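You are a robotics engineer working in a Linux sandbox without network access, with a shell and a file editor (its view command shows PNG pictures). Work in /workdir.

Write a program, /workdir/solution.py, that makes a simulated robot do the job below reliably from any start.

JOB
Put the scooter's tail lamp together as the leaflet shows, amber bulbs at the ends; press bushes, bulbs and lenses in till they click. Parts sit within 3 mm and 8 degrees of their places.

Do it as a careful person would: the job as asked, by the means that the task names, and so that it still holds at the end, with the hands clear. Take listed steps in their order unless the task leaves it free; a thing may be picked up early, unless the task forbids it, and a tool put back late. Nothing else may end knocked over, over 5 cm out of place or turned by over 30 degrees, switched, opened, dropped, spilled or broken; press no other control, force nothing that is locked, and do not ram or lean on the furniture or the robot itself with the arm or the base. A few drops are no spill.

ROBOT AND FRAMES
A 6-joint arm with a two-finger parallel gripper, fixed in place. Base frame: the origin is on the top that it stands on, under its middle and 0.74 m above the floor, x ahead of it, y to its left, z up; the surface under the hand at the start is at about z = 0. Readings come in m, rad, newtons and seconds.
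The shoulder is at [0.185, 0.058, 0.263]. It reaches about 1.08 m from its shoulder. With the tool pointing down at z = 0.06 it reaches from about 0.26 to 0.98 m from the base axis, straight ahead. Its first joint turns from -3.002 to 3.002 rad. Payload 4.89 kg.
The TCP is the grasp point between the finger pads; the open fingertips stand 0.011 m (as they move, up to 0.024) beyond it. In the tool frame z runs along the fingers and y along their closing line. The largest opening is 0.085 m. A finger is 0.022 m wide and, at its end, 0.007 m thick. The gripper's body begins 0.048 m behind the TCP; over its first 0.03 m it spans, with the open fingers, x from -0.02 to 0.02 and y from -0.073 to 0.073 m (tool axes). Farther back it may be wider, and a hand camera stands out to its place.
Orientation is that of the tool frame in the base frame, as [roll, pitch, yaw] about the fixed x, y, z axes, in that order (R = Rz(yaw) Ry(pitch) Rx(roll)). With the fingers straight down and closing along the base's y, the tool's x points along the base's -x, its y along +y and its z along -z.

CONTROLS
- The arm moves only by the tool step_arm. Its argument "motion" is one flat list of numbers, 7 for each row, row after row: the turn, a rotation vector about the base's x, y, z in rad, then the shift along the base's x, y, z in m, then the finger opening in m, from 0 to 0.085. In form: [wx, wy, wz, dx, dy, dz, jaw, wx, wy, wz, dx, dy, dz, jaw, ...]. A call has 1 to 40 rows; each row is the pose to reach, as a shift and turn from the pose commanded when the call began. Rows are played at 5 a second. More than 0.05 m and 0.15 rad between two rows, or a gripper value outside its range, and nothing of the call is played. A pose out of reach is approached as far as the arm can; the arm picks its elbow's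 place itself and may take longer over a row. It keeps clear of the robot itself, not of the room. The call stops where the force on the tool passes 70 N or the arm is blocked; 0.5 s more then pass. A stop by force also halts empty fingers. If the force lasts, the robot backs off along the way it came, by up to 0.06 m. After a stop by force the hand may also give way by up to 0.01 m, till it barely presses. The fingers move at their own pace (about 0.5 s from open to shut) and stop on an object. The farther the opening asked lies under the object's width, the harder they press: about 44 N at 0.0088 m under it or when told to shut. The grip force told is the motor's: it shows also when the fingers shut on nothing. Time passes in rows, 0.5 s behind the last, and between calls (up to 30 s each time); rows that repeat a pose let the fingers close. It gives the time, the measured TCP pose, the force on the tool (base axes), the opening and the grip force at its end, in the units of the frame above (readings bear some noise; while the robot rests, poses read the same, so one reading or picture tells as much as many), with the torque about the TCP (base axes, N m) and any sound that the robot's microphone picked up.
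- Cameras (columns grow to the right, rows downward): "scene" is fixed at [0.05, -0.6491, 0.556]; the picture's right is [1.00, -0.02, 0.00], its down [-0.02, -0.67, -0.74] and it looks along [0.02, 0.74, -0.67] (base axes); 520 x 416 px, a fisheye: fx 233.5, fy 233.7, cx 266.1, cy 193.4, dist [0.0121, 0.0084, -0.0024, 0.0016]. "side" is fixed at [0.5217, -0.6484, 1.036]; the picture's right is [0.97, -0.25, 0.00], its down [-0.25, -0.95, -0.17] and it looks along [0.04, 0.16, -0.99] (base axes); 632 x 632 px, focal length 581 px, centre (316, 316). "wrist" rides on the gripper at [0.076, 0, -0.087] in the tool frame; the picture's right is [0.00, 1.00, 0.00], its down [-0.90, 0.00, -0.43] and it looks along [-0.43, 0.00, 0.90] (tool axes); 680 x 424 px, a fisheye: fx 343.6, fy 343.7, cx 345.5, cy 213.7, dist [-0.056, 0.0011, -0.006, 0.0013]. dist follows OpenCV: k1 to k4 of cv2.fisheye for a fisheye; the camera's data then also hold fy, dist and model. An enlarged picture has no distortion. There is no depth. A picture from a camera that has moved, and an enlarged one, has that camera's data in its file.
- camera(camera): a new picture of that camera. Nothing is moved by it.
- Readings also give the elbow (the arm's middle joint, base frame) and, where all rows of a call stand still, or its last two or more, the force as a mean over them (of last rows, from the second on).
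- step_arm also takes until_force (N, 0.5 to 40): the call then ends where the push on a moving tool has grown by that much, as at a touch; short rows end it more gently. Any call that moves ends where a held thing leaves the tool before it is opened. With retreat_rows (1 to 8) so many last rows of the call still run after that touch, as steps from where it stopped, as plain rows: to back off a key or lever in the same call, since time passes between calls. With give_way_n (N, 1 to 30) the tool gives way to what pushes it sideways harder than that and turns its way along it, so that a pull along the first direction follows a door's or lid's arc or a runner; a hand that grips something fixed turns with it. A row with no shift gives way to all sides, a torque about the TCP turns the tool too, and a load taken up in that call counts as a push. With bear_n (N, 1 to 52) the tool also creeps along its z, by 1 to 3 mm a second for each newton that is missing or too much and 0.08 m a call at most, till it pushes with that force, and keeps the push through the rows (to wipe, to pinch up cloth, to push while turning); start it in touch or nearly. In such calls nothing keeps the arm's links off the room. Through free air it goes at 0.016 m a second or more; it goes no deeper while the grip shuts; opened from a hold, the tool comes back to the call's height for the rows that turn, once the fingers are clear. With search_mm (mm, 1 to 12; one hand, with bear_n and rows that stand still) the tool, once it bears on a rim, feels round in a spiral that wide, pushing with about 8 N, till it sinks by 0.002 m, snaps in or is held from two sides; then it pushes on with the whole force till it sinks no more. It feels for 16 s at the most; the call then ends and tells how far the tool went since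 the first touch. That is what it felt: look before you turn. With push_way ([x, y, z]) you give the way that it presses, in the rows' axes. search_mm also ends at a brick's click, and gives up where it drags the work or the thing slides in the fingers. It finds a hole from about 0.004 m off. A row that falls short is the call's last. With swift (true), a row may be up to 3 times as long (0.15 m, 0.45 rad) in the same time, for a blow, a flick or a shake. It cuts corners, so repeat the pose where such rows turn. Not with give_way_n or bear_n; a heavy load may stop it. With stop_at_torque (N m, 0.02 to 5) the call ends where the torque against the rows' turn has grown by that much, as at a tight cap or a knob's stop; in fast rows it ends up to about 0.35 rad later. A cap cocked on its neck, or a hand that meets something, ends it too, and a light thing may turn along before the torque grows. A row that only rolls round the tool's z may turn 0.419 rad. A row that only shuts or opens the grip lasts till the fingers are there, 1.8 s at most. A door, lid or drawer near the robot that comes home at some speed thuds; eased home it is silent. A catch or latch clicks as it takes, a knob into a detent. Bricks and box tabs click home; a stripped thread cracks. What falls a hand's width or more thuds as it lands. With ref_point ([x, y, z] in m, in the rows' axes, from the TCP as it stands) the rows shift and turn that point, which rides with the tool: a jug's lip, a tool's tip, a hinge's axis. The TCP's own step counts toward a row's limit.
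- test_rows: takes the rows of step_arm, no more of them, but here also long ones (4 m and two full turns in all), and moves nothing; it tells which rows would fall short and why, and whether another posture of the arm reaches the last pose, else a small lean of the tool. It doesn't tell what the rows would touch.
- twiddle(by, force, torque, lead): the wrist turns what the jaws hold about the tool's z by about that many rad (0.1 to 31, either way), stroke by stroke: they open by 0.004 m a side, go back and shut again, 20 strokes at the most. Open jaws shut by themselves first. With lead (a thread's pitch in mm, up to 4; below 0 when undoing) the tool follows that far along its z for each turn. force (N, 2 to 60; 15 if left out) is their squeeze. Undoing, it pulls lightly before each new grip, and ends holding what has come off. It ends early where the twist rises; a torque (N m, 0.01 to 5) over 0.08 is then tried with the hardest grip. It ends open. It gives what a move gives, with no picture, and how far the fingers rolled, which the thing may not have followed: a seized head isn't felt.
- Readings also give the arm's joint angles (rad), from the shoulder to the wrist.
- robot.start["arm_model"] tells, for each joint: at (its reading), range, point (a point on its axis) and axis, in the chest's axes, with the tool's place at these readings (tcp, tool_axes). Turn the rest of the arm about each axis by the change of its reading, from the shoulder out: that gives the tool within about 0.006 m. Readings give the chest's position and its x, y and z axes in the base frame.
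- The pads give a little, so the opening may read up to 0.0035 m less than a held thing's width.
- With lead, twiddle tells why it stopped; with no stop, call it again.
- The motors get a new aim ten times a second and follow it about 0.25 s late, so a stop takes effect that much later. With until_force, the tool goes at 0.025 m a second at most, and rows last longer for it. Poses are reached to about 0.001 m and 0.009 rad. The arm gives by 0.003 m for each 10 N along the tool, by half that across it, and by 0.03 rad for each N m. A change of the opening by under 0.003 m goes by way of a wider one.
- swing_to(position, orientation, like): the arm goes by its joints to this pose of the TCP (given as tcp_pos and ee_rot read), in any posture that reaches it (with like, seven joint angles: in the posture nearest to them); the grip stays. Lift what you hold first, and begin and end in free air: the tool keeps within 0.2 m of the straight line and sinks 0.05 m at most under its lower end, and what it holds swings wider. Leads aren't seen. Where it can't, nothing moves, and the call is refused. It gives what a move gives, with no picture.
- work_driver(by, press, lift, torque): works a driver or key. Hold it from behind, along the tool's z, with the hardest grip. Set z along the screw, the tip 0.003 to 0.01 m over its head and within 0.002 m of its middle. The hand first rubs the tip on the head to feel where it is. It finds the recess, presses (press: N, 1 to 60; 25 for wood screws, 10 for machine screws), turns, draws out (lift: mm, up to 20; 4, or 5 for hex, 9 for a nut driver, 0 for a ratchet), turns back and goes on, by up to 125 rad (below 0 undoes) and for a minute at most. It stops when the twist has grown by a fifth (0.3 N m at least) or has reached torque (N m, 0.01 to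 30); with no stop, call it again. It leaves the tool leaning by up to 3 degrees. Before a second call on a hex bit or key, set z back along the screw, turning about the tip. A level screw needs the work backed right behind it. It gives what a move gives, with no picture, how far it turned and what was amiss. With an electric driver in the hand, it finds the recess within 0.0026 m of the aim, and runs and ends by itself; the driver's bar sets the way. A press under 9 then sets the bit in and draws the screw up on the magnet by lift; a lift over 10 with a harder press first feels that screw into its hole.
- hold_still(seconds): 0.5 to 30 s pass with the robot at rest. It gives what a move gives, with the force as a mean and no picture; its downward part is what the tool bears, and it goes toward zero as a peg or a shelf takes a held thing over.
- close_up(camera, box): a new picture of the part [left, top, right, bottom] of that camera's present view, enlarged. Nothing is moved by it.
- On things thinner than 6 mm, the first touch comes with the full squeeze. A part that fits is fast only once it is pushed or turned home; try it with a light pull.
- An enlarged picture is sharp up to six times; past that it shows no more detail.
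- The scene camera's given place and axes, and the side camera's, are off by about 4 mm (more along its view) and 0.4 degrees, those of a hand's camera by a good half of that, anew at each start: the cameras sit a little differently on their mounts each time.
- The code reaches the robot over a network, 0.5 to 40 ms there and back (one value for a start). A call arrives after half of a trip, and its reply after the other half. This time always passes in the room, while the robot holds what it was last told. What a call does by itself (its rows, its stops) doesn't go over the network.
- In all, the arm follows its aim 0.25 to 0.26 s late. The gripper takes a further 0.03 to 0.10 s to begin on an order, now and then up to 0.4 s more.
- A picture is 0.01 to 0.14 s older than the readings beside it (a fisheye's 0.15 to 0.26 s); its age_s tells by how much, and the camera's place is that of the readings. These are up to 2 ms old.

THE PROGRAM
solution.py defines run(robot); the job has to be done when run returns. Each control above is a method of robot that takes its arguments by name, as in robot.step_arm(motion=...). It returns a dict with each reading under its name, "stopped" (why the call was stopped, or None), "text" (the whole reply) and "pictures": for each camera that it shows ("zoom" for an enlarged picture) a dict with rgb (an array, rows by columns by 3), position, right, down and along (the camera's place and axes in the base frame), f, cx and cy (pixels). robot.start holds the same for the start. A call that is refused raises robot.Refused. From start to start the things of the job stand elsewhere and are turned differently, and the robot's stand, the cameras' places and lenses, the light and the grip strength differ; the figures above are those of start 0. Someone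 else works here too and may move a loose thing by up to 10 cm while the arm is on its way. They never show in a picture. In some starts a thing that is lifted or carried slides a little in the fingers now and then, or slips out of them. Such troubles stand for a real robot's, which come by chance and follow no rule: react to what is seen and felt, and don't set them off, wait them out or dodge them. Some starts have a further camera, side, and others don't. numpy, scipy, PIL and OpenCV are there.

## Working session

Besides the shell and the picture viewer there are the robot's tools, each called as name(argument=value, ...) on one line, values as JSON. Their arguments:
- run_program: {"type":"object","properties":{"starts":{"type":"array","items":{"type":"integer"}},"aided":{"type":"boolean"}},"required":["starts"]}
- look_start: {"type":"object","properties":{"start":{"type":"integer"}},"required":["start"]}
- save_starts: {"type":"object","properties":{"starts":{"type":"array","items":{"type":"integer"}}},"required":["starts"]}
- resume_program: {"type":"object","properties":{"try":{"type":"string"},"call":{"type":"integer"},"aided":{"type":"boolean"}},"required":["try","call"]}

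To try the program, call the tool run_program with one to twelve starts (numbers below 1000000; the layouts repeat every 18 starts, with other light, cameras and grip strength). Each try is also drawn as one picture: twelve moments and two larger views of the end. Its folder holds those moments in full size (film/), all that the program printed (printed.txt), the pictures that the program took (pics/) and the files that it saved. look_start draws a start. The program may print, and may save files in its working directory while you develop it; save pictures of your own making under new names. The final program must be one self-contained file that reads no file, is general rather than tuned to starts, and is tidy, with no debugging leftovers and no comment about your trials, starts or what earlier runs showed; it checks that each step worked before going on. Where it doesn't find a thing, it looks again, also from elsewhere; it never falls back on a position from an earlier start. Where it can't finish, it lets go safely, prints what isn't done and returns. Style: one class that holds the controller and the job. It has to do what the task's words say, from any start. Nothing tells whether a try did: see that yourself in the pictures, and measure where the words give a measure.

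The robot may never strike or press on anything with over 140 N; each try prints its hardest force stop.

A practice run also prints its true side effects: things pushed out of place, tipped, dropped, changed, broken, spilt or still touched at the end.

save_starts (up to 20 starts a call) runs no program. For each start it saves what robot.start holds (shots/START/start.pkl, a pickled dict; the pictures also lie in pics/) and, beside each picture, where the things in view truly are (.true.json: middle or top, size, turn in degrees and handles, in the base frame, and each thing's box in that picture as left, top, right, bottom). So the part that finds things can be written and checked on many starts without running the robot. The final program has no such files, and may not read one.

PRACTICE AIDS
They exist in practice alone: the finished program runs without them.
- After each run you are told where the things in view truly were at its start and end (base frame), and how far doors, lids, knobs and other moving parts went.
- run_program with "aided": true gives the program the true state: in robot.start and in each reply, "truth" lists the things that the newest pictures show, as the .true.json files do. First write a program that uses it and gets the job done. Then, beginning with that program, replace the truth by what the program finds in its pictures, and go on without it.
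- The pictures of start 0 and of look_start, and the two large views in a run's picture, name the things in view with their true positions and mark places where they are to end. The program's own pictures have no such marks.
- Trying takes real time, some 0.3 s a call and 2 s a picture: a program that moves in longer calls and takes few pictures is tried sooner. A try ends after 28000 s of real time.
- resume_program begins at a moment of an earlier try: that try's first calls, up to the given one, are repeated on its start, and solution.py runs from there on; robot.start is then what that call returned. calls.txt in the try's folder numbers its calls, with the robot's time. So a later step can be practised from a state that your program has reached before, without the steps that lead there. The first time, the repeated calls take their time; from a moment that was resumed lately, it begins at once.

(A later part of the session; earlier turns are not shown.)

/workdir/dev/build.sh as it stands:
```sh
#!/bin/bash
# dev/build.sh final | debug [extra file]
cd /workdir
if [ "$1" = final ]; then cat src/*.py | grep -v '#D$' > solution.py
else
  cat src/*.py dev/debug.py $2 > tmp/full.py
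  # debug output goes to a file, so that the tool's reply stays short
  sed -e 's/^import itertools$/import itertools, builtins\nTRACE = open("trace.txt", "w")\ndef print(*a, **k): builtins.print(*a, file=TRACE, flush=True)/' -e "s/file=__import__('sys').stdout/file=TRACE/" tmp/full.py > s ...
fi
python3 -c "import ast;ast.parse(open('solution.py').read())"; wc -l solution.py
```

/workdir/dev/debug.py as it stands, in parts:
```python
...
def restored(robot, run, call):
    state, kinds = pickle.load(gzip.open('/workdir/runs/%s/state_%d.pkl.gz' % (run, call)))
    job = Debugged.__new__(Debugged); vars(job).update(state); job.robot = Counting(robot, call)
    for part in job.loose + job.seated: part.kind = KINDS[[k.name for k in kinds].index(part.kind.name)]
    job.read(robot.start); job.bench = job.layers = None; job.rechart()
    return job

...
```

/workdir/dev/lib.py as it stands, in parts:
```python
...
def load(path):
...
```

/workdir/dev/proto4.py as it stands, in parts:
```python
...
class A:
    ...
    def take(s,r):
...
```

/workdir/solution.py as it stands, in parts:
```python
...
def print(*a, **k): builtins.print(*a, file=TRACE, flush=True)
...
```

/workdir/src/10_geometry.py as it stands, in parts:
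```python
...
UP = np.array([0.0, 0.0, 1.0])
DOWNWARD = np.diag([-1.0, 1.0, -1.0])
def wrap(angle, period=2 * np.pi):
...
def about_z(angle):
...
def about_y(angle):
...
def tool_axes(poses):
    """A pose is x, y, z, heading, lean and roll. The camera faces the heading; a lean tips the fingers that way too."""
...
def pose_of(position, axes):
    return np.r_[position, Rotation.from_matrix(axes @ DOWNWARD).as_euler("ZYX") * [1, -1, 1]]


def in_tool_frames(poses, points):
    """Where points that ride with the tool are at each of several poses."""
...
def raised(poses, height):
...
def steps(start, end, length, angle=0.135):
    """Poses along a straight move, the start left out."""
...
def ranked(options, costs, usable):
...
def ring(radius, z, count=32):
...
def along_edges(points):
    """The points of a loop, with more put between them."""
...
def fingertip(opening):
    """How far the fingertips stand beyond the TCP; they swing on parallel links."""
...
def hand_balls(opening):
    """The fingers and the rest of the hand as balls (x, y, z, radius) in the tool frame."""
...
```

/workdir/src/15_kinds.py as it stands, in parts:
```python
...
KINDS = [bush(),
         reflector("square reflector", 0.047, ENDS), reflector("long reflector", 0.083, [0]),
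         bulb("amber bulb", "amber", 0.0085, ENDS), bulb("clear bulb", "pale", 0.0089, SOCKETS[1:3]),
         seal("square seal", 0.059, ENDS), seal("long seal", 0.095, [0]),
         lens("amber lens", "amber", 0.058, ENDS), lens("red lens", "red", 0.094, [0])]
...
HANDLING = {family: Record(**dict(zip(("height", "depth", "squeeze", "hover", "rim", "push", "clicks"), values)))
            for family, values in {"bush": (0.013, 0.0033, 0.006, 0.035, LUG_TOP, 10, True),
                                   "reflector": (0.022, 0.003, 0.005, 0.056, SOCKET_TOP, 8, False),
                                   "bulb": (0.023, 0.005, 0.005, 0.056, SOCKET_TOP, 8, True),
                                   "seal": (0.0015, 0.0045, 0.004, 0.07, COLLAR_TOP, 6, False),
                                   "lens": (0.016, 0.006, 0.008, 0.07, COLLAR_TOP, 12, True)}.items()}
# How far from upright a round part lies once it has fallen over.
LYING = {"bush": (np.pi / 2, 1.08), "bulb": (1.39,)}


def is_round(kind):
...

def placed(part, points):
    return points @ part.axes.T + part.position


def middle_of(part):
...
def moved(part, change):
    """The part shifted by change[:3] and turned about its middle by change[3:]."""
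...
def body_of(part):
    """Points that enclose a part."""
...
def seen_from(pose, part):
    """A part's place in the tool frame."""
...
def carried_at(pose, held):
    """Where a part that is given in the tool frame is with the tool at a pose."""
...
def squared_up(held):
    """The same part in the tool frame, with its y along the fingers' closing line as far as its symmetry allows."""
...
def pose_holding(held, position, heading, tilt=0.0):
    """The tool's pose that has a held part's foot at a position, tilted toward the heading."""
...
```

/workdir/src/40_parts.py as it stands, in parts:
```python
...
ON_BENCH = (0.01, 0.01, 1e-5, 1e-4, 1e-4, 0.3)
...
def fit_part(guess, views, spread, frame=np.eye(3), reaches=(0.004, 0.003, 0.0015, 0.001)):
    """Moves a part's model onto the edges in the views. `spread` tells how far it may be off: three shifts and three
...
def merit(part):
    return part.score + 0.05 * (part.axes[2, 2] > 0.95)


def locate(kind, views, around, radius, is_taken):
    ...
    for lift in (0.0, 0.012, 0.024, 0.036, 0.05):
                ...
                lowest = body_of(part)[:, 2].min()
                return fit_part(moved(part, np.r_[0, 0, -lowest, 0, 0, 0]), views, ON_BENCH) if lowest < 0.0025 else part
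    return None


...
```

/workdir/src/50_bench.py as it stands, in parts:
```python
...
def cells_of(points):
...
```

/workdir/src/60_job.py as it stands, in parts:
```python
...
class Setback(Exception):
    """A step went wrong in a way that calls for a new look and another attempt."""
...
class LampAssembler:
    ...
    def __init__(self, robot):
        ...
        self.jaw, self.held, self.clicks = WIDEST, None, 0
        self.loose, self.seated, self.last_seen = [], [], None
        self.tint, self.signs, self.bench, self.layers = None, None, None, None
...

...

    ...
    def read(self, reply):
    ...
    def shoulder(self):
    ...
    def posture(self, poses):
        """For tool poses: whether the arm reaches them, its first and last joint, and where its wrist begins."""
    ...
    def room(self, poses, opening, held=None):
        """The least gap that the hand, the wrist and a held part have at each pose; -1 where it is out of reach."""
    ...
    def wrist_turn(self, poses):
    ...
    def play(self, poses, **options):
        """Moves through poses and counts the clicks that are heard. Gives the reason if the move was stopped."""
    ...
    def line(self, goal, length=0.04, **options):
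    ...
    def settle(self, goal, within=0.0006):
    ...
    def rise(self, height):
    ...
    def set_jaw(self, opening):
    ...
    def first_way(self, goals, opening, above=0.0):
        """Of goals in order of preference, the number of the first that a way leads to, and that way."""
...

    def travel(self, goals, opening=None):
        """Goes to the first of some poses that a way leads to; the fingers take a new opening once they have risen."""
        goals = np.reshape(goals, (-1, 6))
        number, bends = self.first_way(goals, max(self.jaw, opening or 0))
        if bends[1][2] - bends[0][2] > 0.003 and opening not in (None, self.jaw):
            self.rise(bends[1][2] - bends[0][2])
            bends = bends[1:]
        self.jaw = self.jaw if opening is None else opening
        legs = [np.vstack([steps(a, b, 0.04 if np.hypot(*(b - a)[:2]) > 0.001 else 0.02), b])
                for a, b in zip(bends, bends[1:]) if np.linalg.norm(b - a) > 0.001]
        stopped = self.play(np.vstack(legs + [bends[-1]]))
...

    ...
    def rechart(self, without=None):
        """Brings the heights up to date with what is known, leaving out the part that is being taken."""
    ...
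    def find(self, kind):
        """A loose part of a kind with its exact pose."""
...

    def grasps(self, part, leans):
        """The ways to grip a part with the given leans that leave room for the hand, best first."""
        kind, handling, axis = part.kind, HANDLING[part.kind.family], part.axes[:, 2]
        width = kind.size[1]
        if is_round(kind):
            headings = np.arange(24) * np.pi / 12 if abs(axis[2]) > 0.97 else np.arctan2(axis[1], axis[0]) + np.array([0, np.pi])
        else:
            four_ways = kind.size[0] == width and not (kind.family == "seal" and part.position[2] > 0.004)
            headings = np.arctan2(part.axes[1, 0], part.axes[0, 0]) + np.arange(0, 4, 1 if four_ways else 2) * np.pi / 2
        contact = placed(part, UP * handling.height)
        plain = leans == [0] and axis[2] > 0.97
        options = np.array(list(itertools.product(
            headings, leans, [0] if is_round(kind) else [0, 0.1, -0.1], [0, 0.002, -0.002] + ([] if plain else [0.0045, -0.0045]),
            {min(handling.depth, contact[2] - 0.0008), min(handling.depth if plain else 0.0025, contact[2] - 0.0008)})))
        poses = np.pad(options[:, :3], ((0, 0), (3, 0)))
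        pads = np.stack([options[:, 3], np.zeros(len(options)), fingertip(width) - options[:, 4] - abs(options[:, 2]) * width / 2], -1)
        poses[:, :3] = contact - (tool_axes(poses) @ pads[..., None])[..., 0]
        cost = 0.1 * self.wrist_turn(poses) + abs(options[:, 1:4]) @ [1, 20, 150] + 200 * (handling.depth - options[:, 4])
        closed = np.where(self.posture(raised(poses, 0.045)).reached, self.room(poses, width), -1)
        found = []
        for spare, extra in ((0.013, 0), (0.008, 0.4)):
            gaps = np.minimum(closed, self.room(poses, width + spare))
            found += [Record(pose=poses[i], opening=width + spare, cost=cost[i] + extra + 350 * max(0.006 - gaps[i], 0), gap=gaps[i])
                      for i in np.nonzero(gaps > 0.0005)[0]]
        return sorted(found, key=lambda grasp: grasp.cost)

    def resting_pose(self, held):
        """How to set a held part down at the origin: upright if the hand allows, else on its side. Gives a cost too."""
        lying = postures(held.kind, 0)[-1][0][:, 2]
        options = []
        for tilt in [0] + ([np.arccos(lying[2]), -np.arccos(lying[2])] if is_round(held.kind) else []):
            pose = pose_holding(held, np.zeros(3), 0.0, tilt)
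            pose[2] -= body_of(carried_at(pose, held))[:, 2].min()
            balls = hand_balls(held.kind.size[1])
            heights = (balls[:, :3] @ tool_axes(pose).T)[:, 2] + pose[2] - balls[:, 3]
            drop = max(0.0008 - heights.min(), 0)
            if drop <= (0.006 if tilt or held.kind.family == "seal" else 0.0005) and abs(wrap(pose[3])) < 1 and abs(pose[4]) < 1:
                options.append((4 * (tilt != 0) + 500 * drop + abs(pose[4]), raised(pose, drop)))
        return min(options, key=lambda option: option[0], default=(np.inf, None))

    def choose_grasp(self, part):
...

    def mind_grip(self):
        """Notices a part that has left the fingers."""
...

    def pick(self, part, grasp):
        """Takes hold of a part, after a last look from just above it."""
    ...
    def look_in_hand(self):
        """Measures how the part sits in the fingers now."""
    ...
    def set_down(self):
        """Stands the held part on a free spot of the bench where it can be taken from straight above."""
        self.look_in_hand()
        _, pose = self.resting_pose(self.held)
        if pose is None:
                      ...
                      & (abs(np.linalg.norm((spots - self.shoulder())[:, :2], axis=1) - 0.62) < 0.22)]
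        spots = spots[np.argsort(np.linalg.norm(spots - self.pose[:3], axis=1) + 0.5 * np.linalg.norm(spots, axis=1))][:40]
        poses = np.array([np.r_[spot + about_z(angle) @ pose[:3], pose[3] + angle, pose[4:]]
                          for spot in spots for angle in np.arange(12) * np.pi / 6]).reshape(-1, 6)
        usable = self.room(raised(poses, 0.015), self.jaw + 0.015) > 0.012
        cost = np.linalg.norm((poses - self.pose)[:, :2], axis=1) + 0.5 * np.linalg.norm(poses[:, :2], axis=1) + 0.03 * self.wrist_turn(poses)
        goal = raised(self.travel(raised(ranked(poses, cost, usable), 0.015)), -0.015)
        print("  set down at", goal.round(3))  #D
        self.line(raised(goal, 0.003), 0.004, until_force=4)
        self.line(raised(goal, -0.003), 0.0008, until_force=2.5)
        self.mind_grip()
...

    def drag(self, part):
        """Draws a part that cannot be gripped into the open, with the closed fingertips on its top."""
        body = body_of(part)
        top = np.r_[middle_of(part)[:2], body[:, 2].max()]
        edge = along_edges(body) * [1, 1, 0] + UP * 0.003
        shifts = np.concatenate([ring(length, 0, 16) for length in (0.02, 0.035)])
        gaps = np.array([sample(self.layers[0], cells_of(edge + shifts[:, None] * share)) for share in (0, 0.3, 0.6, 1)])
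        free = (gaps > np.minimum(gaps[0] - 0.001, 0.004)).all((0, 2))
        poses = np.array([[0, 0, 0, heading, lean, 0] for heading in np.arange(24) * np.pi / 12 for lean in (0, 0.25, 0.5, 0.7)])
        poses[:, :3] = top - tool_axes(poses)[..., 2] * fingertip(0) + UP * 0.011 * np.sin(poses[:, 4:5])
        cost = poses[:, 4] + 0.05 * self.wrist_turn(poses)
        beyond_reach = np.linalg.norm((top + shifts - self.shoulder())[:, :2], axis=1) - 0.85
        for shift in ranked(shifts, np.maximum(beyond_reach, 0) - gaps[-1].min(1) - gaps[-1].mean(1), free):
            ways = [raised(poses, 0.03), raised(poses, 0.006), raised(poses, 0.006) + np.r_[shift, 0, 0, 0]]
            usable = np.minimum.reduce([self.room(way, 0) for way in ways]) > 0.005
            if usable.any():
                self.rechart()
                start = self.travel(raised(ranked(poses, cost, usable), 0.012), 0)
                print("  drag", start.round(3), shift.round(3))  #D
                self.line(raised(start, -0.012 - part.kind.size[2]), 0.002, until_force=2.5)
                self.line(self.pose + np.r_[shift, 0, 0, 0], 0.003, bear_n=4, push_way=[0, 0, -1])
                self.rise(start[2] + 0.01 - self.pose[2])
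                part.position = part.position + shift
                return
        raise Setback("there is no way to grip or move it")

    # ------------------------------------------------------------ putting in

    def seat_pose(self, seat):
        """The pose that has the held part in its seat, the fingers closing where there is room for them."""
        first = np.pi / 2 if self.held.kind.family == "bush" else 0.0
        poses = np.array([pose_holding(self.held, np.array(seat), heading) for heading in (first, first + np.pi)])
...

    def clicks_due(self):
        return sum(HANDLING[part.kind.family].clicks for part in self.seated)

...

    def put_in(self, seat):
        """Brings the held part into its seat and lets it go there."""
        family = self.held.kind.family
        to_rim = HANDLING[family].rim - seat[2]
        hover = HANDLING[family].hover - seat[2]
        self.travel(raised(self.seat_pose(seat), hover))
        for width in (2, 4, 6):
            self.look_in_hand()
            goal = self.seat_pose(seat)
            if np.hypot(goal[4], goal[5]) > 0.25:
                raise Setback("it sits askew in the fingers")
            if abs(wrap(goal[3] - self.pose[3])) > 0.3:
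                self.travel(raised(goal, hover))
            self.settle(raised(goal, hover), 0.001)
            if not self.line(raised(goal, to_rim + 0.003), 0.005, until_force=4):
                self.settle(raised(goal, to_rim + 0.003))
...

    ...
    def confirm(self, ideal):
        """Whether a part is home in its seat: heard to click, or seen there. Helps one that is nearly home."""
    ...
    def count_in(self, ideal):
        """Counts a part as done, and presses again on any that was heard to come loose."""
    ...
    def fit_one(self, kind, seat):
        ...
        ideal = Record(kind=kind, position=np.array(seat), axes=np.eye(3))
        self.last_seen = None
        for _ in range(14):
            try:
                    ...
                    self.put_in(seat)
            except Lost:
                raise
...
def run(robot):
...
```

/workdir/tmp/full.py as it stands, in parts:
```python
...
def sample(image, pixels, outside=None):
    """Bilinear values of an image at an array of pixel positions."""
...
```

```bash
cd /workdir; python3 - <<'E'
p='src/40_parts.py'; s=open(p).read()
s=s.replace('''                return fit_part(moved(part, np.r_[0, 0, -lowest, 0, 0, 0]), views, ON_BENCH) if lowest < 0.0025 else part
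''','''                if lowest > (0.0025 if is_upright(part) else 0.005):
                    return part
                return fit_part(moved(part, np.r_[0, 0, -lowest, 0, 0, 0]), views, ON_BENCH)
''')
s=s.replace("return part.score + 0.05 * (part.axes[2, 2] > 0.95)","return part.score + 0.05 * is_upright(part)")
open(p,'w').write(s)
p='src/15_kinds.py'; s=open(p).read()
s=s.replace('''def placed(part, points):''','''def is_upright(part):
    return part.axes[2, 2] > 0.97


def placed(part, points):''',1)
open(p,'w').write(s)

p='src/60_job.py'; s=open(p).read()
old=s[s.index("    def travel(self, goals"):s.index("        legs = [np.vstack([steps(a, b, 0.04")]
new='''    def travel(self, goals, opening=None):
        """Goes to the first of some poses that a way leads to; the fingers take a new opening once they have risen."""
        goals, opening = np.reshape(goals, (-1, 6)), self.jaw if opening is None else opening
        number, bends = self.first_way(goals, opening)
        if opening != self.jaw:
            self.jaw, jaw = self.jaw, opening
            self.play(steps(bends[0], bends[1], 0.008))
            self.set_jaw(opening)
            bends = bends[1:]
'''.replace("            self.jaw, jaw = self.jaw, opening\n","")
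s=s.replace(old,new)

old=s[s.index("    def grasps(self, part, leans):"):s.index("    def mind_grip(self):")]
new='''    def grasps(self, part, leans):
        """The ways to grip a part with the given leans that leave room for the hand, best first."""
        kind, handling, axis = part.kind, HANDLING[part.kind.family], part.axes[:, 2]
        width = kind.size[1]
        if is_round(kind):
            headings = np.arange(24) * np.pi / 12 if abs(axis[2]) > 0.97 else np.arctan2(axis[1], axis[0]) + np.array([0, np.pi])
        else:
            four_ways = kind.size[0] == width and not (kind.family == "seal" and part.position[2] > 0.004)
            headings = np.arctan2(part.axes[1, 0], part.axes[0, 0]) + np.arange(0, 4, 1 if four_ways else 2) * np.pi / 2
        contact = placed(part, UP * (handling.height + 0.002 * min(axis[2], 0)))
        plain = leans == [0] and is_upright(part)
        offsets = [0, 0.002, -0.002] + ([] if plain else [0.0045, -0.0045])
        depths = {min(depth, contact[2] - 0.0008) for depth in (handling.depth, handling.depth if plain else 0.0025)}
        options = np.array(list(itertools.product(headings, leans, [0] if is_round(kind) else [0, 0.1, -0.1], offsets, depths)))
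        _, lean, roll, offset, depth = options.T
        poses = np.pad(options[:, :3], ((0, 0), (3, 0)))
        pads = np.stack([offset, 0 * offset, fingertip(width) - depth - abs(roll) * width / 2], -1)
        poses[:, :3] = contact - (tool_axes(poses) @ pads[..., None])[..., 0]
        cost = 0.1 * self.wrist_turn(poses) + abs(lean) + 20 * abs(roll) + 150 * abs(offset) + 200 * (handling.depth - depth)
        for failed in self.failed_grasps:
            cost += 3 * (np.linalg.norm(wrap(poses - failed) * [8, 8, 8, 1, 1, 1], axis=1) < 0.3)
        closed = np.where(self.posture(raised(poses, 0.045)).reached, self.room(poses, width), -1)
        found = []
        for spare, extra in ((0.013, 0), (0.008, 0.4)):
            gaps = np.minimum(closed, self.room(poses, width + spare))
            found += [Record(pose=poses[i], opening=width + spare, gap=gaps[i], cost=cost[i] + extra + 350 * max(0.006 - gaps[i], 0))
                      for i in np.nonzero(gaps > 0.0005)[0]]
        return sorted(found, key=lambda grasp: grasp.cost)

    def choose_grasp(self, part):
        """A grasp from which the part can be put in, or failing that, one for setting it down where it is easier to take."""
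        self.rechart(without=part)
        resting_costs = {}
        for leans in ([0], LEANS) if is_upright(part) else (LEANS,):
            grasps = self.grasps(part, leans)
            for grasp in grasps if leans is LEANS else []:
                held = squared_up(seen_from(grasp.pose, part))
                key = tuple(np.round(np.r_[held.position * 1000, held.axes[:, 2] * 30]))
                if key not in resting_costs:
                    resting_costs[key] = resting_pose(held)[0]
                grasp.cost += resting_costs[key]
            grasps = sorted((grasp for grasp in grasps if np.isfinite(grasp.cost)), key=lambda grasp: grasp.cost)
            with suppress(Setback):
                lifted = np.array([raised(grasp.pose, 0.002) for grasp in grasps])
                return grasps[self.first_way(lifted, part.kind.size[1] + 0.013, 0.045)[0]]
        return None

'''
s=s.replace(old,new)
s=s.replace("_, pose = self.resting_pose(self.held)","_, pose = resting_pose(self.held)")
s=s.replace("self.loose, self.seated, self.last_seen = [], [], None","self.loose, self.seated, self.last_seen, self.failed_grasps = [], [], None, []")
open(p,'w').write(s)

p='src/15_kinds.py'; s=open(p).read()
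s=s.rstrip('\n')+'''


def resting_pose(held):
    """The cost of setting a held part down, and the tool's pose for doing so at the origin. The part is stood
    upright if the hand allows; else a round one is laid on its side, or tipped far enough to fall there."""
    lying = LYING.get(held.kind.family, ())[:1]
    balls = hand_balls(held.kind.size[1])
    options = []
    for tilt in [0] + [sign * (angle + more) for angle in lying for more in (0, 0.3) for sign in (1, -1)]:
        pose = pose_holding(held, np.zeros(3), 0.0, tilt)
        pose[2] -= body_of(carried_at(pose, held))[:, 2].min()
        drop = max(0.0008 - (in_tool_frames(pose[None], balls[:, :3])[0, :, 2] - balls[:, 3]).min(), 0)
        if drop <= (0.006 if tilt or held.kind.family == "seal" else 0.0005) and abs(wrap(pose[3])) < 1 and abs(pose[4]) < 1:
            options.append((3 * abs(tilt) + 500 * drop + abs(pose[4]), raised(pose, drop)))
    return min(options, key=lambda option: option[0], default=(np.inf, None))


'''
s=s.replace('''LYING = {"bush": (np.pi / 2, 1.08), "bulb": (1.39,)}
''','''LYING = {"bush": (np.pi / 2, 1.08), "bulb": (1.39,)}
LEANS = [0] + [sign * lean for lean in (0.2, 0.35, 0.5, 0.62, 0.7, 0.785, 0.9) for sign in (1, -1)]
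''')
open(p,'w').write(s)
E
cat > dev/off.py <<'E'
# offline: a restored job with a fake robot
import sys,pickle; sys.path.insert(0,'dev')
src=''.join(open(f).read() for f in sorted(__import__('glob').glob('src/*.py')))+open('dev/debug.py').read()
exec(compile(src,'src','exec'))
class Fake:
    Refused=KeyError
    def __init__(s,start): s.start=pickle.load(open('shots/%d/start.pkl'%start,'rb'))
    def test_rows(s,**k): return {'text':''}
def offline(run,call):
    job=restored(Fake(int(run.split('start')[1])%18),run,call); job.failed_grasps=[]
    job.pose=np.array([0,-.1,.2,job.pose[3],0,0]); return job
def stood(kind,xy,axes,z=0):
    p=Record(kind=kind,position=np.zeros(3),axes=axes,score=1); p.position=np.r_[xy,0]-middle_of(p)*[1,1,0]+UP*(z-body_of(p)[:,2].min()); return p
E
cat > dev/t12.py <<'E'
exec(open('dev/off.py').read())
job=offline('020_start17',166)
job.loose=[p for p in job.loose if p.kind is not KINDS[0]]
for name,kind,axes in [('inv',KINDS[0],about_y(np.pi)),('lying',KINDS[0],about_z(.3)@about_y(np.pi/2)),('tilted',KINDS[0],about_z(.3)@about_y(1.08)),('bulb',KINDS[3],about_z(.3)@about_y(1.39))]:
  for xy in ((.083,.109),(-.1,-.159)):
    p=stood(kind,xy,axes); t=time.time(); g=job.choose_grasp(p)
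    if not g: print(name,None); continue
    held=squared_up(seen_from(g.pose,p)); c,pose=resting_pose(held)
    print(name,g.pose.round(3),round(g.gap,4),round(g.cost,2),'rest',pose.round(3),'tilt',np.degrees(np.arccos(carried_at(pose,held).axes[2,2])).round(),'drop',(body_of(carried_at(pose,held))[:,2].min()*1e3).round(1),'%.1fs'%(time.time()-t))
job=offline('020_start12',530)
job.loose=[]
for xy in ((.303,.136),(.285,.087),(.275,.06),(.265,.04)):
    p=stood(KINDS[-1],xy,about_z(np.radians(80))); job.loose=[p]; t=time.time(); g=job.choose_grasp(p)
    print(xy,g and (g.pose.round(3),round(g.gap,4),round(g.cost,2)),'%.1fs'%(time.time()-t))
E
python3 dev/t12.py
```

```text
inv [0.078 0.104 0.027 0.785 0.35  0.   ] 0.0006 9.36 rest [ 0.007 -0.     0.024 -0.    -0.921  0.   ] tilt 107.0 drop 0.6 0.6s
inv [-0.107 -0.161  0.027  0.262  0.35   0.   ] 0.0006 9.38 rest [ 0.007  0.     0.024 -0.    -0.921  0.   ] tilt 107.0 drop 0.6 0.8s
lying [0.087 0.11  0.03  0.3   0.    0.   ] 0.0013 6.52 rest [0.013 0.    0.03  0.    0.    0.   ] tilt 90.0 drop 0.0 0.2s
lying [-0.084 -0.154  0.027  0.3   -0.7    0.   ] 0.0013 3.81 rest [-0.018 -0.     0.026  0.     0.871 -0.   ] tilt 0.0 drop -0.0 0.3s
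tilted [0.086 0.11  0.032 0.3   0.    0.   ] 0.0013 7.0 rest [ 0.023  0.     0.028  0.    -0.491  0.   ] tilt 90.0 drop -0.0 0.2s
tilted [-0.092 -0.157  0.032  0.3   -0.2    0.   ] 0.0058 1.43 rest [-0.017 -0.     0.027  0.     0.88  -0.   ] tilt nan drop -0.0 0.3s
bulb [0.089 0.111 0.028 0.3   0.    0.   ] 0.0013 5.97 rest [ 0.023  0.     0.028  0.     0.    -0.   ] tilt 80.0 drop 0.0 0.2s
bulb [-0.088 -0.155  0.03   0.3   -0.5    0.   ] 0.0033 3.65 rest [-0.02   0.     0.033 -0.     0.89   0.   ] tilt 0.0 drop -0.0 0.3s
(0.303, 0.136) None 0.2s
(0.285, 0.087) None 0.2s
(0.275, 0.06) (array([ 0.274,  0.058,  0.026,  1.396,  0.2  , -0.1  ]), np.float64(0.0008), np.float64(4.27)) 0.2s
(0.265, 0.04) (array([0.265, 0.04 , 0.03 , 1.396, 0.   , 0.   ]), np.float64(0.0016), np.float64(1.61)) 0.1ssrc:249: UserWarning: Gimbal lock detected. Setting third angle to zero since it is not possible to uniquely determine all angles.
/workdir/dev/t12.py:9: RuntimeWarning: invalid value encountered in arccos
  print(name,g.pose.round(3),round(g.gap,4),round(g.cost,2),'rest',pose.round(3),'tilt',np.degrees(np.arccos(carried_at(pose,held).axes[2,2])).round(),'drop',(body_of(carried_at(pose,held))[:,2].min()*1e3).round(1),'%.1fs'%(time.time()-t))
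```

```bash
cd /workdir; python3 - <<'E'
p='src/10_geometry.py'; s=open(p).read()
s=s.replace('''    return np.r_[position, Rotation.from_matrix(axes @ DOWNWARD).as_euler("ZYX") * [1, -1, 1]]
''','''    x, y, z = (axes @ DOWNWARD).T
    return np.r_[position, np.arctan2(x[1], x[0]), np.arcsin(x[2].clip(-1, 1)), np.arctan2(y[2], z[2])]
''')
open(p,'w').write(s)

p='src/60_job.py'; s=open(p).read()
old=s[s.index("    def drag(self, part):"):s.index("    def clicks_due(self):")]
new='''    def drag(self, part):
        """Draws a part toward the open with the closed fingertips on its top. Tells whether there was a way to."""
        body = body_of(part)
        top = np.r_[middle_of(part)[:2], body[:, 2].max()]
        edge = along_edges(body) * [1, 1, 0]
        shifts = np.concatenate([ring(length, 0, 24) for length in (0.02, 0.04, 0.06)])
        gaps = np.array([sample(self.layers[0], cells_of(edge + shifts[:, None] * share)) for share in np.linspace(0, 1, 7)])
        free = (gaps > np.minimum(gaps[0] - 0.001, 0.004)).all((0, 2))
        from_walls = sample(self.layers[-4], cells_of(top + shifts)[None])[0]
        beyond_reach = np.linalg.norm((top + shifts - self.shoulder())[:, :2], axis=1) - 0.85
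        worth = np.minimum(gaps[-1].min(1), 0.02) + np.minimum(from_walls, 0.11) - np.maximum(beyond_reach, 0)
        poses = np.array([[0, 0, 0, heading, lean, 0] for heading in np.arange(24) * np.pi / 12 for lean in (0, 0.25, 0.5, 0.7)])
        poses[:, :3] = top - tool_axes(poses)[..., 2] * fingertip(0) + UP * 0.011 * np.sin(poses[:, 4:5])
        cost = poses[:, 4] + 0.05 * self.wrist_turn(poses)
        for shift in ranked(shifts, 0.1 * np.linalg.norm(shifts, axis=1) - worth, free):
            ways = [raised(poses, 0.03)] + [raised(poses, 0.006) + np.r_[shift * share, 0, 0, 0] for share in (0, 0.5, 1)]
            usable = np.minimum.reduce([self.room(way, 0) for way in ways]) > 0.005
            if usable.any():
                self.rechart()
                start = self.travel(raised(ranked(poses, cost, usable), 0.012), 0)
                print("  drag", start.round(3), shift.round(3))  #D
                self.line(raised(start, -0.012 - part.kind.size[2]), 0.002, until_force=2.5)
                self.line(self.pose + np.r_[shift, 0, 0, 0], 0.003, bear_n=4, push_way=[0, 0, -1])
                self.rise(start[2] + 0.01 - self.pose[2])
                part.position = part.position + 0.8 * shift
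                return True
        return False

    # ------------------------------------------------------------ putting in

'''
s=s.replace(old,new)

old=s[s.index("    def put_in(self, seat):"):s.index("            self.settle(raised(goal, hover), 0.001)")]
new='''    def put_in(self, seat):
        """Brings the held part into its seat, the fingers closing where there is room for them, and lets it go there."""
        family = self.held.kind.family
        to_rim, hover = HANDLING[family].rim - seat[2], HANDLING[family].hover - seat[2]
        headings = np.array([0, np.pi]) + (np.pi / 2 if family == "bush" else 0)
        poses = np.array([pose_holding(self.held, seat, heading) for heading in headings])
        gaps = self.room(raised(poses, 0.004), self.jaw + 0.008)
        self.travel(raised(ranked(poses, 0.1 * self.wrist_turn(poses) - 300 * np.minimum(gaps, 0.002), gaps > -1), hover))
        heading = headings[abs(wrap(headings - self.pose[3])).argmin()]
        for width in (2, 4, 6):
            self.look_in_hand()
            goal = pose_holding(self.held, seat, heading)
            if np.hypot(goal[4], goal[5]) > 0.25:
                raise Setback("it sits askew in the fingers")
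'''
s=s.replace(old,new)

old=s[s.index("        self.last_seen = None\n        for _ in range(14):"):s.index("            except Lost:")]
new='''        self.last_seen, self.failed_grasps = None, []
        for _ in range(16):
            try:
                if self.held:
                    self.set_down()
                elif self.last_seen is not None and np.linalg.norm((self.last_seen - seat)[:2]) < 0.01 and self.confirm(ideal):
                    return self.count_in(ideal)
                part = self.find(kind)
                grasp = self.choose_grasp(part)
                if (grasp is None or (kind.family == "lens" and grasp.cost > 2.5)) and self.drag(part):
                    continue
                if grasp is None:
                    raise Setback("there is no way to grip or move it")
                print("  grasp", grasp.pose.round(3), round(grasp.opening, 3), round(grasp.gap, 4), round(grasp.cost, 2))  #D
                self.failed_grasps.append(grasp.pose)
                self.pick(part, grasp)
                self.failed_grasps.pop()
                if abs(grasp.pose[4:]).max() < 0.15 and is_upright(part):
                    self.put_in(ideal.position)
'''
s=s.replace(old,new)

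old=s[s.index("        usable = self.room(raised(poses, 0.015), self.jaw + 0.015) > 0.012"):s.index("        cost = np.linalg.norm((poses - self.pose)[:, :2]")]
new='''        usable = self.room(raised(poses, 0.015), self.jaw + 0.015) > 0.012
        if not is_upright(carried_at(pose, self.held)):
            for lean in (0.8, -0.8):
                leaning = np.column_stack([poses[:, :2], np.full(len(poses), 0.05), poses[:, 3], np.tile([lean, 0], (len(poses), 1))])
                usable &= self.room(leaning, self.jaw + 0.015) > 0.012
'''
s=s.replace(old,new)
s=s.replace("+ 0.5 * np.linalg.norm(spots, axis=1))][:40]","+ 0.5 * np.linalg.norm(spots, axis=1))][:150]")
open(p,'w').write(s)
E
python3 dev/t12.py; sed -i "s/job.read(robot.start); job.bench = job.layers = None; job.rechart()/job.failed_grasps = []; job.read(robot.start); job.bench = job.layers = None; job.rechart()/" dev/debug.py; dev/build.sh debug
```

```text
inv [0.078 0.104 0.027 0.785 0.35  0.   ] 0.0006 9.36 rest [ 0.007 -0.     0.024 -0.    -0.921  0.   ] tilt 107.0 drop 0.6 0.5s
inv [-0.107 -0.161  0.027  0.262  0.35   0.   ] 0.0006 9.38 rest [ 0.007  0.     0.024 -0.    -0.921  0.   ] tilt 107.0 drop 0.6 0.7s
lying [0.087 0.11  0.03  0.3   0.    0.   ] 0.0013 6.52 rest [ 0.013  0.     0.03   0.     0.    -0.   ] tilt 90.0 drop 0.0 0.1s
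lying [-0.084 -0.154  0.027  0.3   -0.7    0.   ] 0.0013 3.81 rest [-0.018 -0.     0.026  0.     0.871 -0.   ] tilt 0.0 drop 0.0 0.2s
tilted [0.086 0.11  0.032 0.3   0.    0.   ] 0.0013 7.0 rest [ 0.023  0.     0.028  0.    -0.491 -0.   ] tilt 90.0 drop 0.0 0.1s
tilted [-0.092 -0.157  0.032  0.3   -0.2    0.   ] 0.0058 1.43 rest [-0.017 -0.     0.027  0.     0.88  -0.   ] tilt 0.0 drop -0.0 0.2s
bulb [0.089 0.111 0.028 0.3   0.    0.   ] 0.0013 5.97 rest [ 0.023  0.     0.028  0.     0.    -0.   ] tilt 80.0 drop 0.0 0.1s
bulb [-0.088 -0.155  0.03   0.3   -0.5    0.   ] 0.0033 3.65 rest [-0.02   0.     0.033 -0.     0.89   0.   ] tilt 0.0 drop -0.0 0.2s
(0.303, 0.136) None 0.1s
(0.285, 0.087) None 0.2s
(0.275, 0.06) (array([ 0.274,  0.058,  0.026,  1.396,  0.2  , -0.1  ]), np.float64(0.0008), np.float64(4.27)) 0.2s
(0.265, 0.04) (array([0.265, 0.04 , 0.03 , 1.396, 0.   , 0.   ]), np.float64(0.0016), np.float64(1.61)) 0.1s
1508 solution.py
```

run_program(starts=[10,12,17,2,4,8], aided=true)

```text
start 10: the program ran to its end; ended at 850 s after 762 calls; force stops 0; side effects: none; picture: runs/021_start10/film.png
truly, at the start (base frame, m): square reflector middle [0.495, -0.263, 0.012], turned -64.0 degrees; square grey seal middle [0.491, -0.073, 0.011], turned -46.0 degrees; long reflector middle [0.554, -0.172, 0.012], turned 4.0 degrees; long grey seal middle [0.74, -0.206, 0.011], turned -42.0 degrees; square reflector middle [0.564, 0.034, 0.012], turned 13.0 degrees; square grey seal middle [0.662, -0.141, 0.011], turned -51.0 degrees; amber lens middle [0.836, -0.323, 0.014], turned -56.0 degrees; amber flasher bulb middle [0.471, -0.354, 0.017], turned -170.0 degrees; red lens middle [0.842, -0.514, 0.014], turned -8.0 degrees;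 clear stop bulb middle [0.596, -0.537, 0.017], turned -45.0 degrees; clear stop bulb middle [0.473, -0.472, 0.017], turned -156.0 degrees; amber lens middle [0.75, -0.645, 0.014], turned 120.0 degrees; amber flasher bulb middle [0.55, -0.405, 0.017], turned 157.0 degrees; blue mounting bush middle [0.874, -0.608, 0.009], turned -136.0 degrees; blue mounting bush middle [0.594, -0.476, 0.009], turned -117.0 degrees; red pole washer middle [0.355, -0.11, 0.019], turned -45.0 degrees
truly, at the end (base frame, m): square reflector middle [0.627, -0.276, 0.032], turned -135.0 degrees; square grey seal middle [0.742, -0.391, 0.035], turned -45.0 degrees; long reflector middle [0.685, -0.333, 0.032], turned -45.0 degrees; long grey seal middle [0.685, -0.333, 0.036], turned -45.0 degrees; square reflector middle [0.742, -0.391, 0.032], turned -45.0 degrees; square grey seal middle [0.627, -0.276, 0.035], turned -45.0 degrees; amber lens middle [0.627, -0.276, 0.051], turned -45.0 degrees; amber flasher bulb middle [0.742, -0.391, 0.04], turned -156.0 degrees; red lens middle [0.685, -0.333, 0.051], turned -45.0 degrees; clear stop bulb middle [0.67, -0.319, 0.04], turned 31.0 degrees; clear stop bulb middle [0.699, -0.348, 0.04], turned -97.0 degrees; amber lens middle [0.742, -0.391, 0.051], turned 45.0 degrees; amber flasher bulb middle [0.627, -0.276, 0.04], turned 171.0 degrees; blue mounting bush middle [0.762, -0.344, 0.024], turned -90.0 degrees; blue mounting bush middle [0.674, -0.256, 0.024], turned 92.0 degrees; bulb holder block middle [0.614, -0.404, 0.009], turned -45.0 degrees

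start 12: the program ran to its end; ended at 728 s after 637 calls; force stops 0; side effects: none; picture: runs/021_start12/film.png
truly, at the start (base frame, m): square reflector middle [0.357, -0.252, 0.012], turned -164.0 degrees; square grey seal middle [0.46, -0.058, 0.011], turned -43.0 degrees; long reflector middle [0.251, -0.217, 0.012], turned 118.0 degrees; long grey seal middle [0.654, -0.189, 0.011], turned -49.0 degrees; square reflector middle [0.424, -0.462, 0.012], turned -179.0 degrees; square grey seal middle [0.542, -0.113, 0.011], turned -68.0 degrees; amber lens middle [0.733, -0.458, 0.014], turned 101.0 degrees; amber flasher bulb middle [0.49, -0.351, 0.023], turned -45.0 degrees; red lens middle [0.889, -0.416, 0.014], turned 33.0 degrees; clear stop bulb middle [0.506, -0.444, 0.017], turned 13.0 degrees; clear stop bulb middle [0.385, -0.349, 0.017], turned 163.0 degrees; amber lens middle [0.648, -0.515, 0.014], turned -84.0 degrees; amber flasher bulb middle [0.525, -0.387, 0.023], turned -45.0 degrees; blue mounting bush middle [0.475, -0.277, 0.009], turned -179.0 degrees; blue mounting bush middle [0.71, -0.295, 0.009], turned -15.0 degrees; bulb holder block middle [0.508, -0.369, 0.009], turned -45.0 degrees
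truly, at the end (base frame, m): square reflector middle [0.635, -0.356, 0.032], turned -135.0 degrees; square grey seal middle [0.636, -0.356, 0.036], turned -45.0 degrees; long reflector middle [0.578, -0.298, 0.032], turned 135.0 degrees; long grey seal middle [0.579, -0.298, 0.036], turned -46.0 degrees; square reflector middle [0.521, -0.241, 0.032], turned -45.0 degrees; square grey seal middle [0.521, -0.241, 0.036], turned -45.0 degrees; amber lens middle [0.521, -0.241, 0.051], turned -135.0 degrees; amber flasher bulb middle [0.521, -0.241, 0.04], turned -30.0 degrees; red lens middle [0.578, -0.298, 0.051], turned -45.0 degrees; clear stop bulb middle [0.564, -0.284, 0.04], turned 28.0 degrees; clear stop bulb middle [0.593, -0.313, 0.04], turned 177.0 degrees; amber lens middle [0.636, -0.356, 0.051], turned -45.0 degrees; amber flasher bulb middle [0.636, -0.356, 0.04], turned -30.0 degrees; blue mounting bush middle [0.655, -0.309, 0.024], turned -179.0 degrees; blue mounting bush middle [0.568, -0.221, 0.024], turned -120.0 degrees; bulb holder block middle [0.507, -0.369, 0.009], turned -45.0 degrees

start 17: the program ran to its end; ended at 817 s after 753 calls; force stops 0; side effects: none; picture: runs/021_start17/film.png
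truly, at the start (base frame, m): square reflector middle [0.431, -0.193, 0.012], turned 176.0 degrees; square grey seal middle [0.641, -0.063, 0.011], turned -37.0 degrees; long reflector middle [0.58, -0.177, 0.012], turned 43.0 degrees; long grey seal middle [0.828, -0.229, 0.011], turned -47.0 degrees; square reflector middle [0.454, -0.358, 0.012], turned 143.0 degrees; square grey seal middle [0.73, -0.141, 0.011], turned -66.0 degrees; amber lens middle [0.871, -0.486, 0.014], turned -47.0 degrees; amber flasher bulb middle [0.589, -0.45, 0.017], turned 0.0 degrees; red lens middle [0.749, -0.573, 0.014], turned 128.0 degrees; clear stop bulb middle [0.654, -0.459, 0.017], turned 72.0 degrees; clear stop bulb middle [0.618, -0.239, 0.017], turned -116.0 degrees; amber lens middle [0.627, -0.524, 0.014], turned -120.0 degrees; amber flasher bulb middle [0.708, -0.43, 0.023], turned -46.0 degrees; blue mounting bush middle [0.878, -0.61, 0.009], turned -132.0 degrees; blue mounting bush middle [0.891, -0.316, 0.009], turned -63.0 degrees
truly, at the end (base frame, m): square reflector middle [0.812, -0.391, 0.032], turned -135.0 degrees; square grey seal middle [0.813, -0.391, 0.036], turned -45.0 degrees; long reflector middle [0.755, -0.334, 0.032], turned 135.0 degrees; long grey seal middle [0.756, -0.334, 0.036], turned -45.0 degrees; square reflector middle [0.698, -0.277, 0.032], turned 45.0 degrees; square grey seal middle [0.698, -0.277, 0.036], turned -45.0 degrees; amber lens middle [0.698, -0.276, 0.051], turned -45.0 degrees; amber flasher bulb middle [0.698, -0.276, 0.04], turned 15.0 degrees; red lens middle [0.755, -0.334, 0.051], turned 135.0 degrees; clear stop bulb middle [0.741, -0.32, 0.04], turned 87.0 degrees; clear stop bulb middle [0.769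, -0.348, 0.04], turned -116.0 degrees; amber lens middle [0.812, -0.391, 0.051], turned -45.0 degrees; amber flasher bulb middle [0.812, -0.391, 0.04], turned -31.0 degrees; blue mounting bush middle [0.745, -0.257, 0.024], turned 154.0 degrees; blue mounting bush middle [0.832, -0.344, 0.024], turned -135.0 degrees; bulb holder block middle [0.69, -0.412, 0.009], turned -46.0 degrees

start 2: the program ran to its end; ended at 759 s after 688 calls; force stops 0; side effects: none; picture: runs/021_start2/film.png
truly, at the start (base frame, m): square reflector middle [0.47, -0.273, 0.012], turned 45.0 degrees; square grey seal middle [0.544, -0.074, 0.011], turned -63.0 degrees; long reflector middle [0.389, -0.46, 0.012], turned -133.0 degrees; long grey seal middle [0.751, -0.229, 0.011], turned -46.0 degrees; square reflector middle [0.369, -0.25, 0.012], turned 135.0 degrees; square grey seal middle [0.626, -0.149, 0.011], turned -16.0 degrees; amber lens middle [0.511, -0.476, 0.014], turned 59.0 degrees; amber flasher bulb middle [0.661, -0.418, 0.023], turned -48.0 degrees; red lens middle [0.897, -0.502, 0.014], turned -45.0 degrees; clear stop bulb middle [0.735, -0.555, 0.017], turned 151.0 degrees; clear stop bulb middle [0.558, -0.371, 0.017], turned 75.0 degrees; amber lens middle [0.737, -0.638, 0.014], turned 128.0 degrees; amber flasher bulb middle [0.694, -0.455, 0.023], turned -48.0 degrees; blue mounting bush middle [0.806, -0.519, 0.009], turned -119.0 degrees; blue mounting bush middle [0.987, -0.443, 0.009], turned -66.0 degrees; black pickup middle [0.472, 0.02, 0.014], turned -37.0 degrees
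truly, at the end (base frame, m): square reflector middle [0.627, -0.276, 0.032], turned -45.0 degrees; square grey seal middle [0.741, -0.391, 0.036], turned -45.0 degrees; long reflector middle [0.685, -0.334, 0.032], turned -45.0 degrees; long grey seal middle [0.685, -0.334, 0.035], turned -45.0 degrees; square reflector middle [0.742, -0.39, 0.032], turned 135.0 degrees; square grey seal middle [0.627, -0.276, 0.036], turned -45.0 degrees; amber lens middle [0.627, -0.276, 0.051], turned 135.0 degrees; amber flasher bulb middle [0.627, -0.276, 0.04], turned -35.0 degrees; red lens middle [0.685, -0.333, 0.051], turned -44.0 degrees; clear stop bulb middle [0.67, -0.319, 0.04], turned 76.0 degrees; clear stop bulb middle [0.699, -0.348, 0.04], turned 91.0 degrees; amber lens middle [0.742, -0.391, 0.051], turned 45.0 degrees; amber flasher bulb middle [0.742, -0.391, 0.04], turned -33.0 degrees; blue mounting bush middle [0.674, -0.256, 0.024], turned -119.0 degrees; blue mounting bush middle [0.762, -0.344, 0.024], turned -36.0 degrees; bulb holder block middle [0.677, -0.436, 0.009], turned -48.0 degrees

start 4: the program ran to its end; ended at 678 s after 618 calls; force stops 0; side effects: none; picture: runs/021_start4/film.png
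truly, at the start (base frame, m): square reflector middle [0.452, -0.371, 0.012], turned -29.0 degrees; square grey seal middle [0.518, -0.106, 0.011], turned -76.0 degrees; long reflector middle [0.424, -0.239, 0.012], turned 95.0 degrees; long grey seal middle [0.699, -0.254, 0.011], turned -42.0 degrees; square reflector middle [0.634, 0.029, 0.012], turned 77.0 degrees; square grey seal middle [0.633, -0.183, 0.011], turned -47.0 degrees; amber lens middle [0.693, -0.542, 0.014], turned 53.0 degrees; amber flasher bulb middle [0.583, -0.417, 0.023], turned -50.0 degrees; red lens middle [0.813, -0.484, 0.014], turned -139.0 degrees; clear stop bulb middle [0.452, -0.553, 0.017], turned 58.0 degrees; clear stop bulb middle [0.506, -0.478, 0.017], turned -141.0 degrees; amber lens middle [0.756, -0.634, 0.014], turned -66.0 degrees; amber flasher bulb middle [0.548, -0.46, 0.017], turned -130.0 degrees; blue mounting bush middle [0.758, -0.317, 0.009], turned 41.0 degrees; blue mounting bush middle [0.81, -0.321, 0.009], turned 137.0 degrees; bulb holder block middle [0.599, -0.436, 0.009], turned -50.0 degrees
truly, at the end (base frame, m): square reflector middle [0.592, -0.312, 0.032], turned 45.0 degrees; square grey seal middle [0.707, -0.426, 0.036], turned -45.0 degrees; long reflector middle [0.649, -0.369, 0.032], turned 135.0 degrees; long grey seal middle [0.65, -0.369, 0.035], turned -45.0 degrees; square reflector middle [0.706, -0.426, 0.032], turned 45.0 degrees; square grey seal middle [0.591, -0.312, 0.035], turned -45.0 degrees; amber lens middle [0.592, -0.312, 0.051], turned 45.0 degrees; amber flasher bulb middle [0.592, -0.312, 0.04], turned -49.0 degrees; red lens middle [0.649, -0.369, 0.051], turned -45.0 degrees; clear stop bulb middle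 [0.663, -0.383, 0.04], turned 103.0 degrees; clear stop bulb middle [0.635, -0.355, 0.04], turned -126.0 degrees; amber lens middle [0.707, -0.426, 0.051], turned -135.0 degrees; amber flasher bulb middle [0.707, -0.426, 0.04], turned -115.0 degrees; blue mounting bush middle [0.726, -0.379, 0.024], turned 26.0 degrees; blue mounting bush middle [0.639, -0.292, 0.024], turned -164.0 degrees; bulb holder block middle [0.599, -0.436, 0.009], turned -50.0 degrees

start 8: the program ran to its end; ended at 726 s after 690 calls; force stops 0; side effects: none; picture: runs/021_start8/film.png
truly, at the start (base frame, m): square reflector middle [0.514, -0.154, 0.012], turned 26.0 degrees; square grey seal middle [0.562, 0.015, 0.011], turned -63.0 degrees; long reflector middle [0.42, -0.334, 0.012], turned -14.0 degrees; long grey seal middle [0.76, -0.159, 0.011], turned -48.0 degrees; square reflector middle [0.437, -0.085, 0.012], turned 149.0 degrees; square grey seal middle [0.636, -0.055, 0.011], turned -59.0 degrees; amber lens middle [0.615, -0.495, 0.014], turned -13.0 degrees; amber flasher bulb middle [0.494, -0.371, 0.017], turned -52.0 degrees; red lens middle [0.854, -0.402, 0.014], turned -141.0 degrees; clear stop bulb middle [0.767, -0.433, 0.017], turned -102.0 degrees; clear stop bulb middle [0.588, -0.279, 0.023], turned -48.0 degrees; amber lens middle [0.774, -0.561, 0.014], turned -32.0 degrees; amber flasher bulb middle [0.537, -0.388, 0.017], turned -179.0 degrees; blue mounting bush middle [0.962, -0.365, 0.009], turned -21.0 degrees; blue mounting bush middle [0.812, -0.223, 0.009], turned -12.0 degrees; red pole washer middle [0.355, -0.039, 0.019], turned -45.0 degrees
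truly, at the end (base frame, m): square reflector middle [0.627, -0.206, 0.032], turned 135.0 degrees; square grey seal middle [0.742, -0.32, 0.036], turned -45.0 degrees; long reflector middle [0.685, -0.263, 0.032], turned -45.0 degrees; long grey seal middle [0.684, -0.262, 0.035], turned -45.0 degrees; square reflector middle [0.742, -0.32, 0.032], turned 135.0 degrees; square grey seal middle [0.627, -0.205, 0.035], turned -45.0 degrees; amber lens middle [0.627, -0.206, 0.051], turned 45.0 degrees; amber flasher bulb middle [0.742, -0.32, 0.04], turned -21.0 degrees; red lens middle [0.685, -0.263, 0.051], turned -45.0 degrees; clear stop bulb middle [0.67, -0.249, 0.04], turned -57.0 degrees; clear stop bulb middle [0.699, -0.277, 0.04], turned -33.0 degrees; amber lens middle [0.742, -0.32, 0.051], turned -45.0 degrees; amber flasher bulb middle [0.627, -0.206, 0.04], turned -135.0 degrees; blue mounting bush middle [0.762, -0.273, 0.024], turned -81.0 degrees; blue mounting bush middle [0.674, -0.186, 0.024], turned -86.0 degrees; bulb holder block middle [0.638, -0.335, 0.009], turned -48.0 degrees
```

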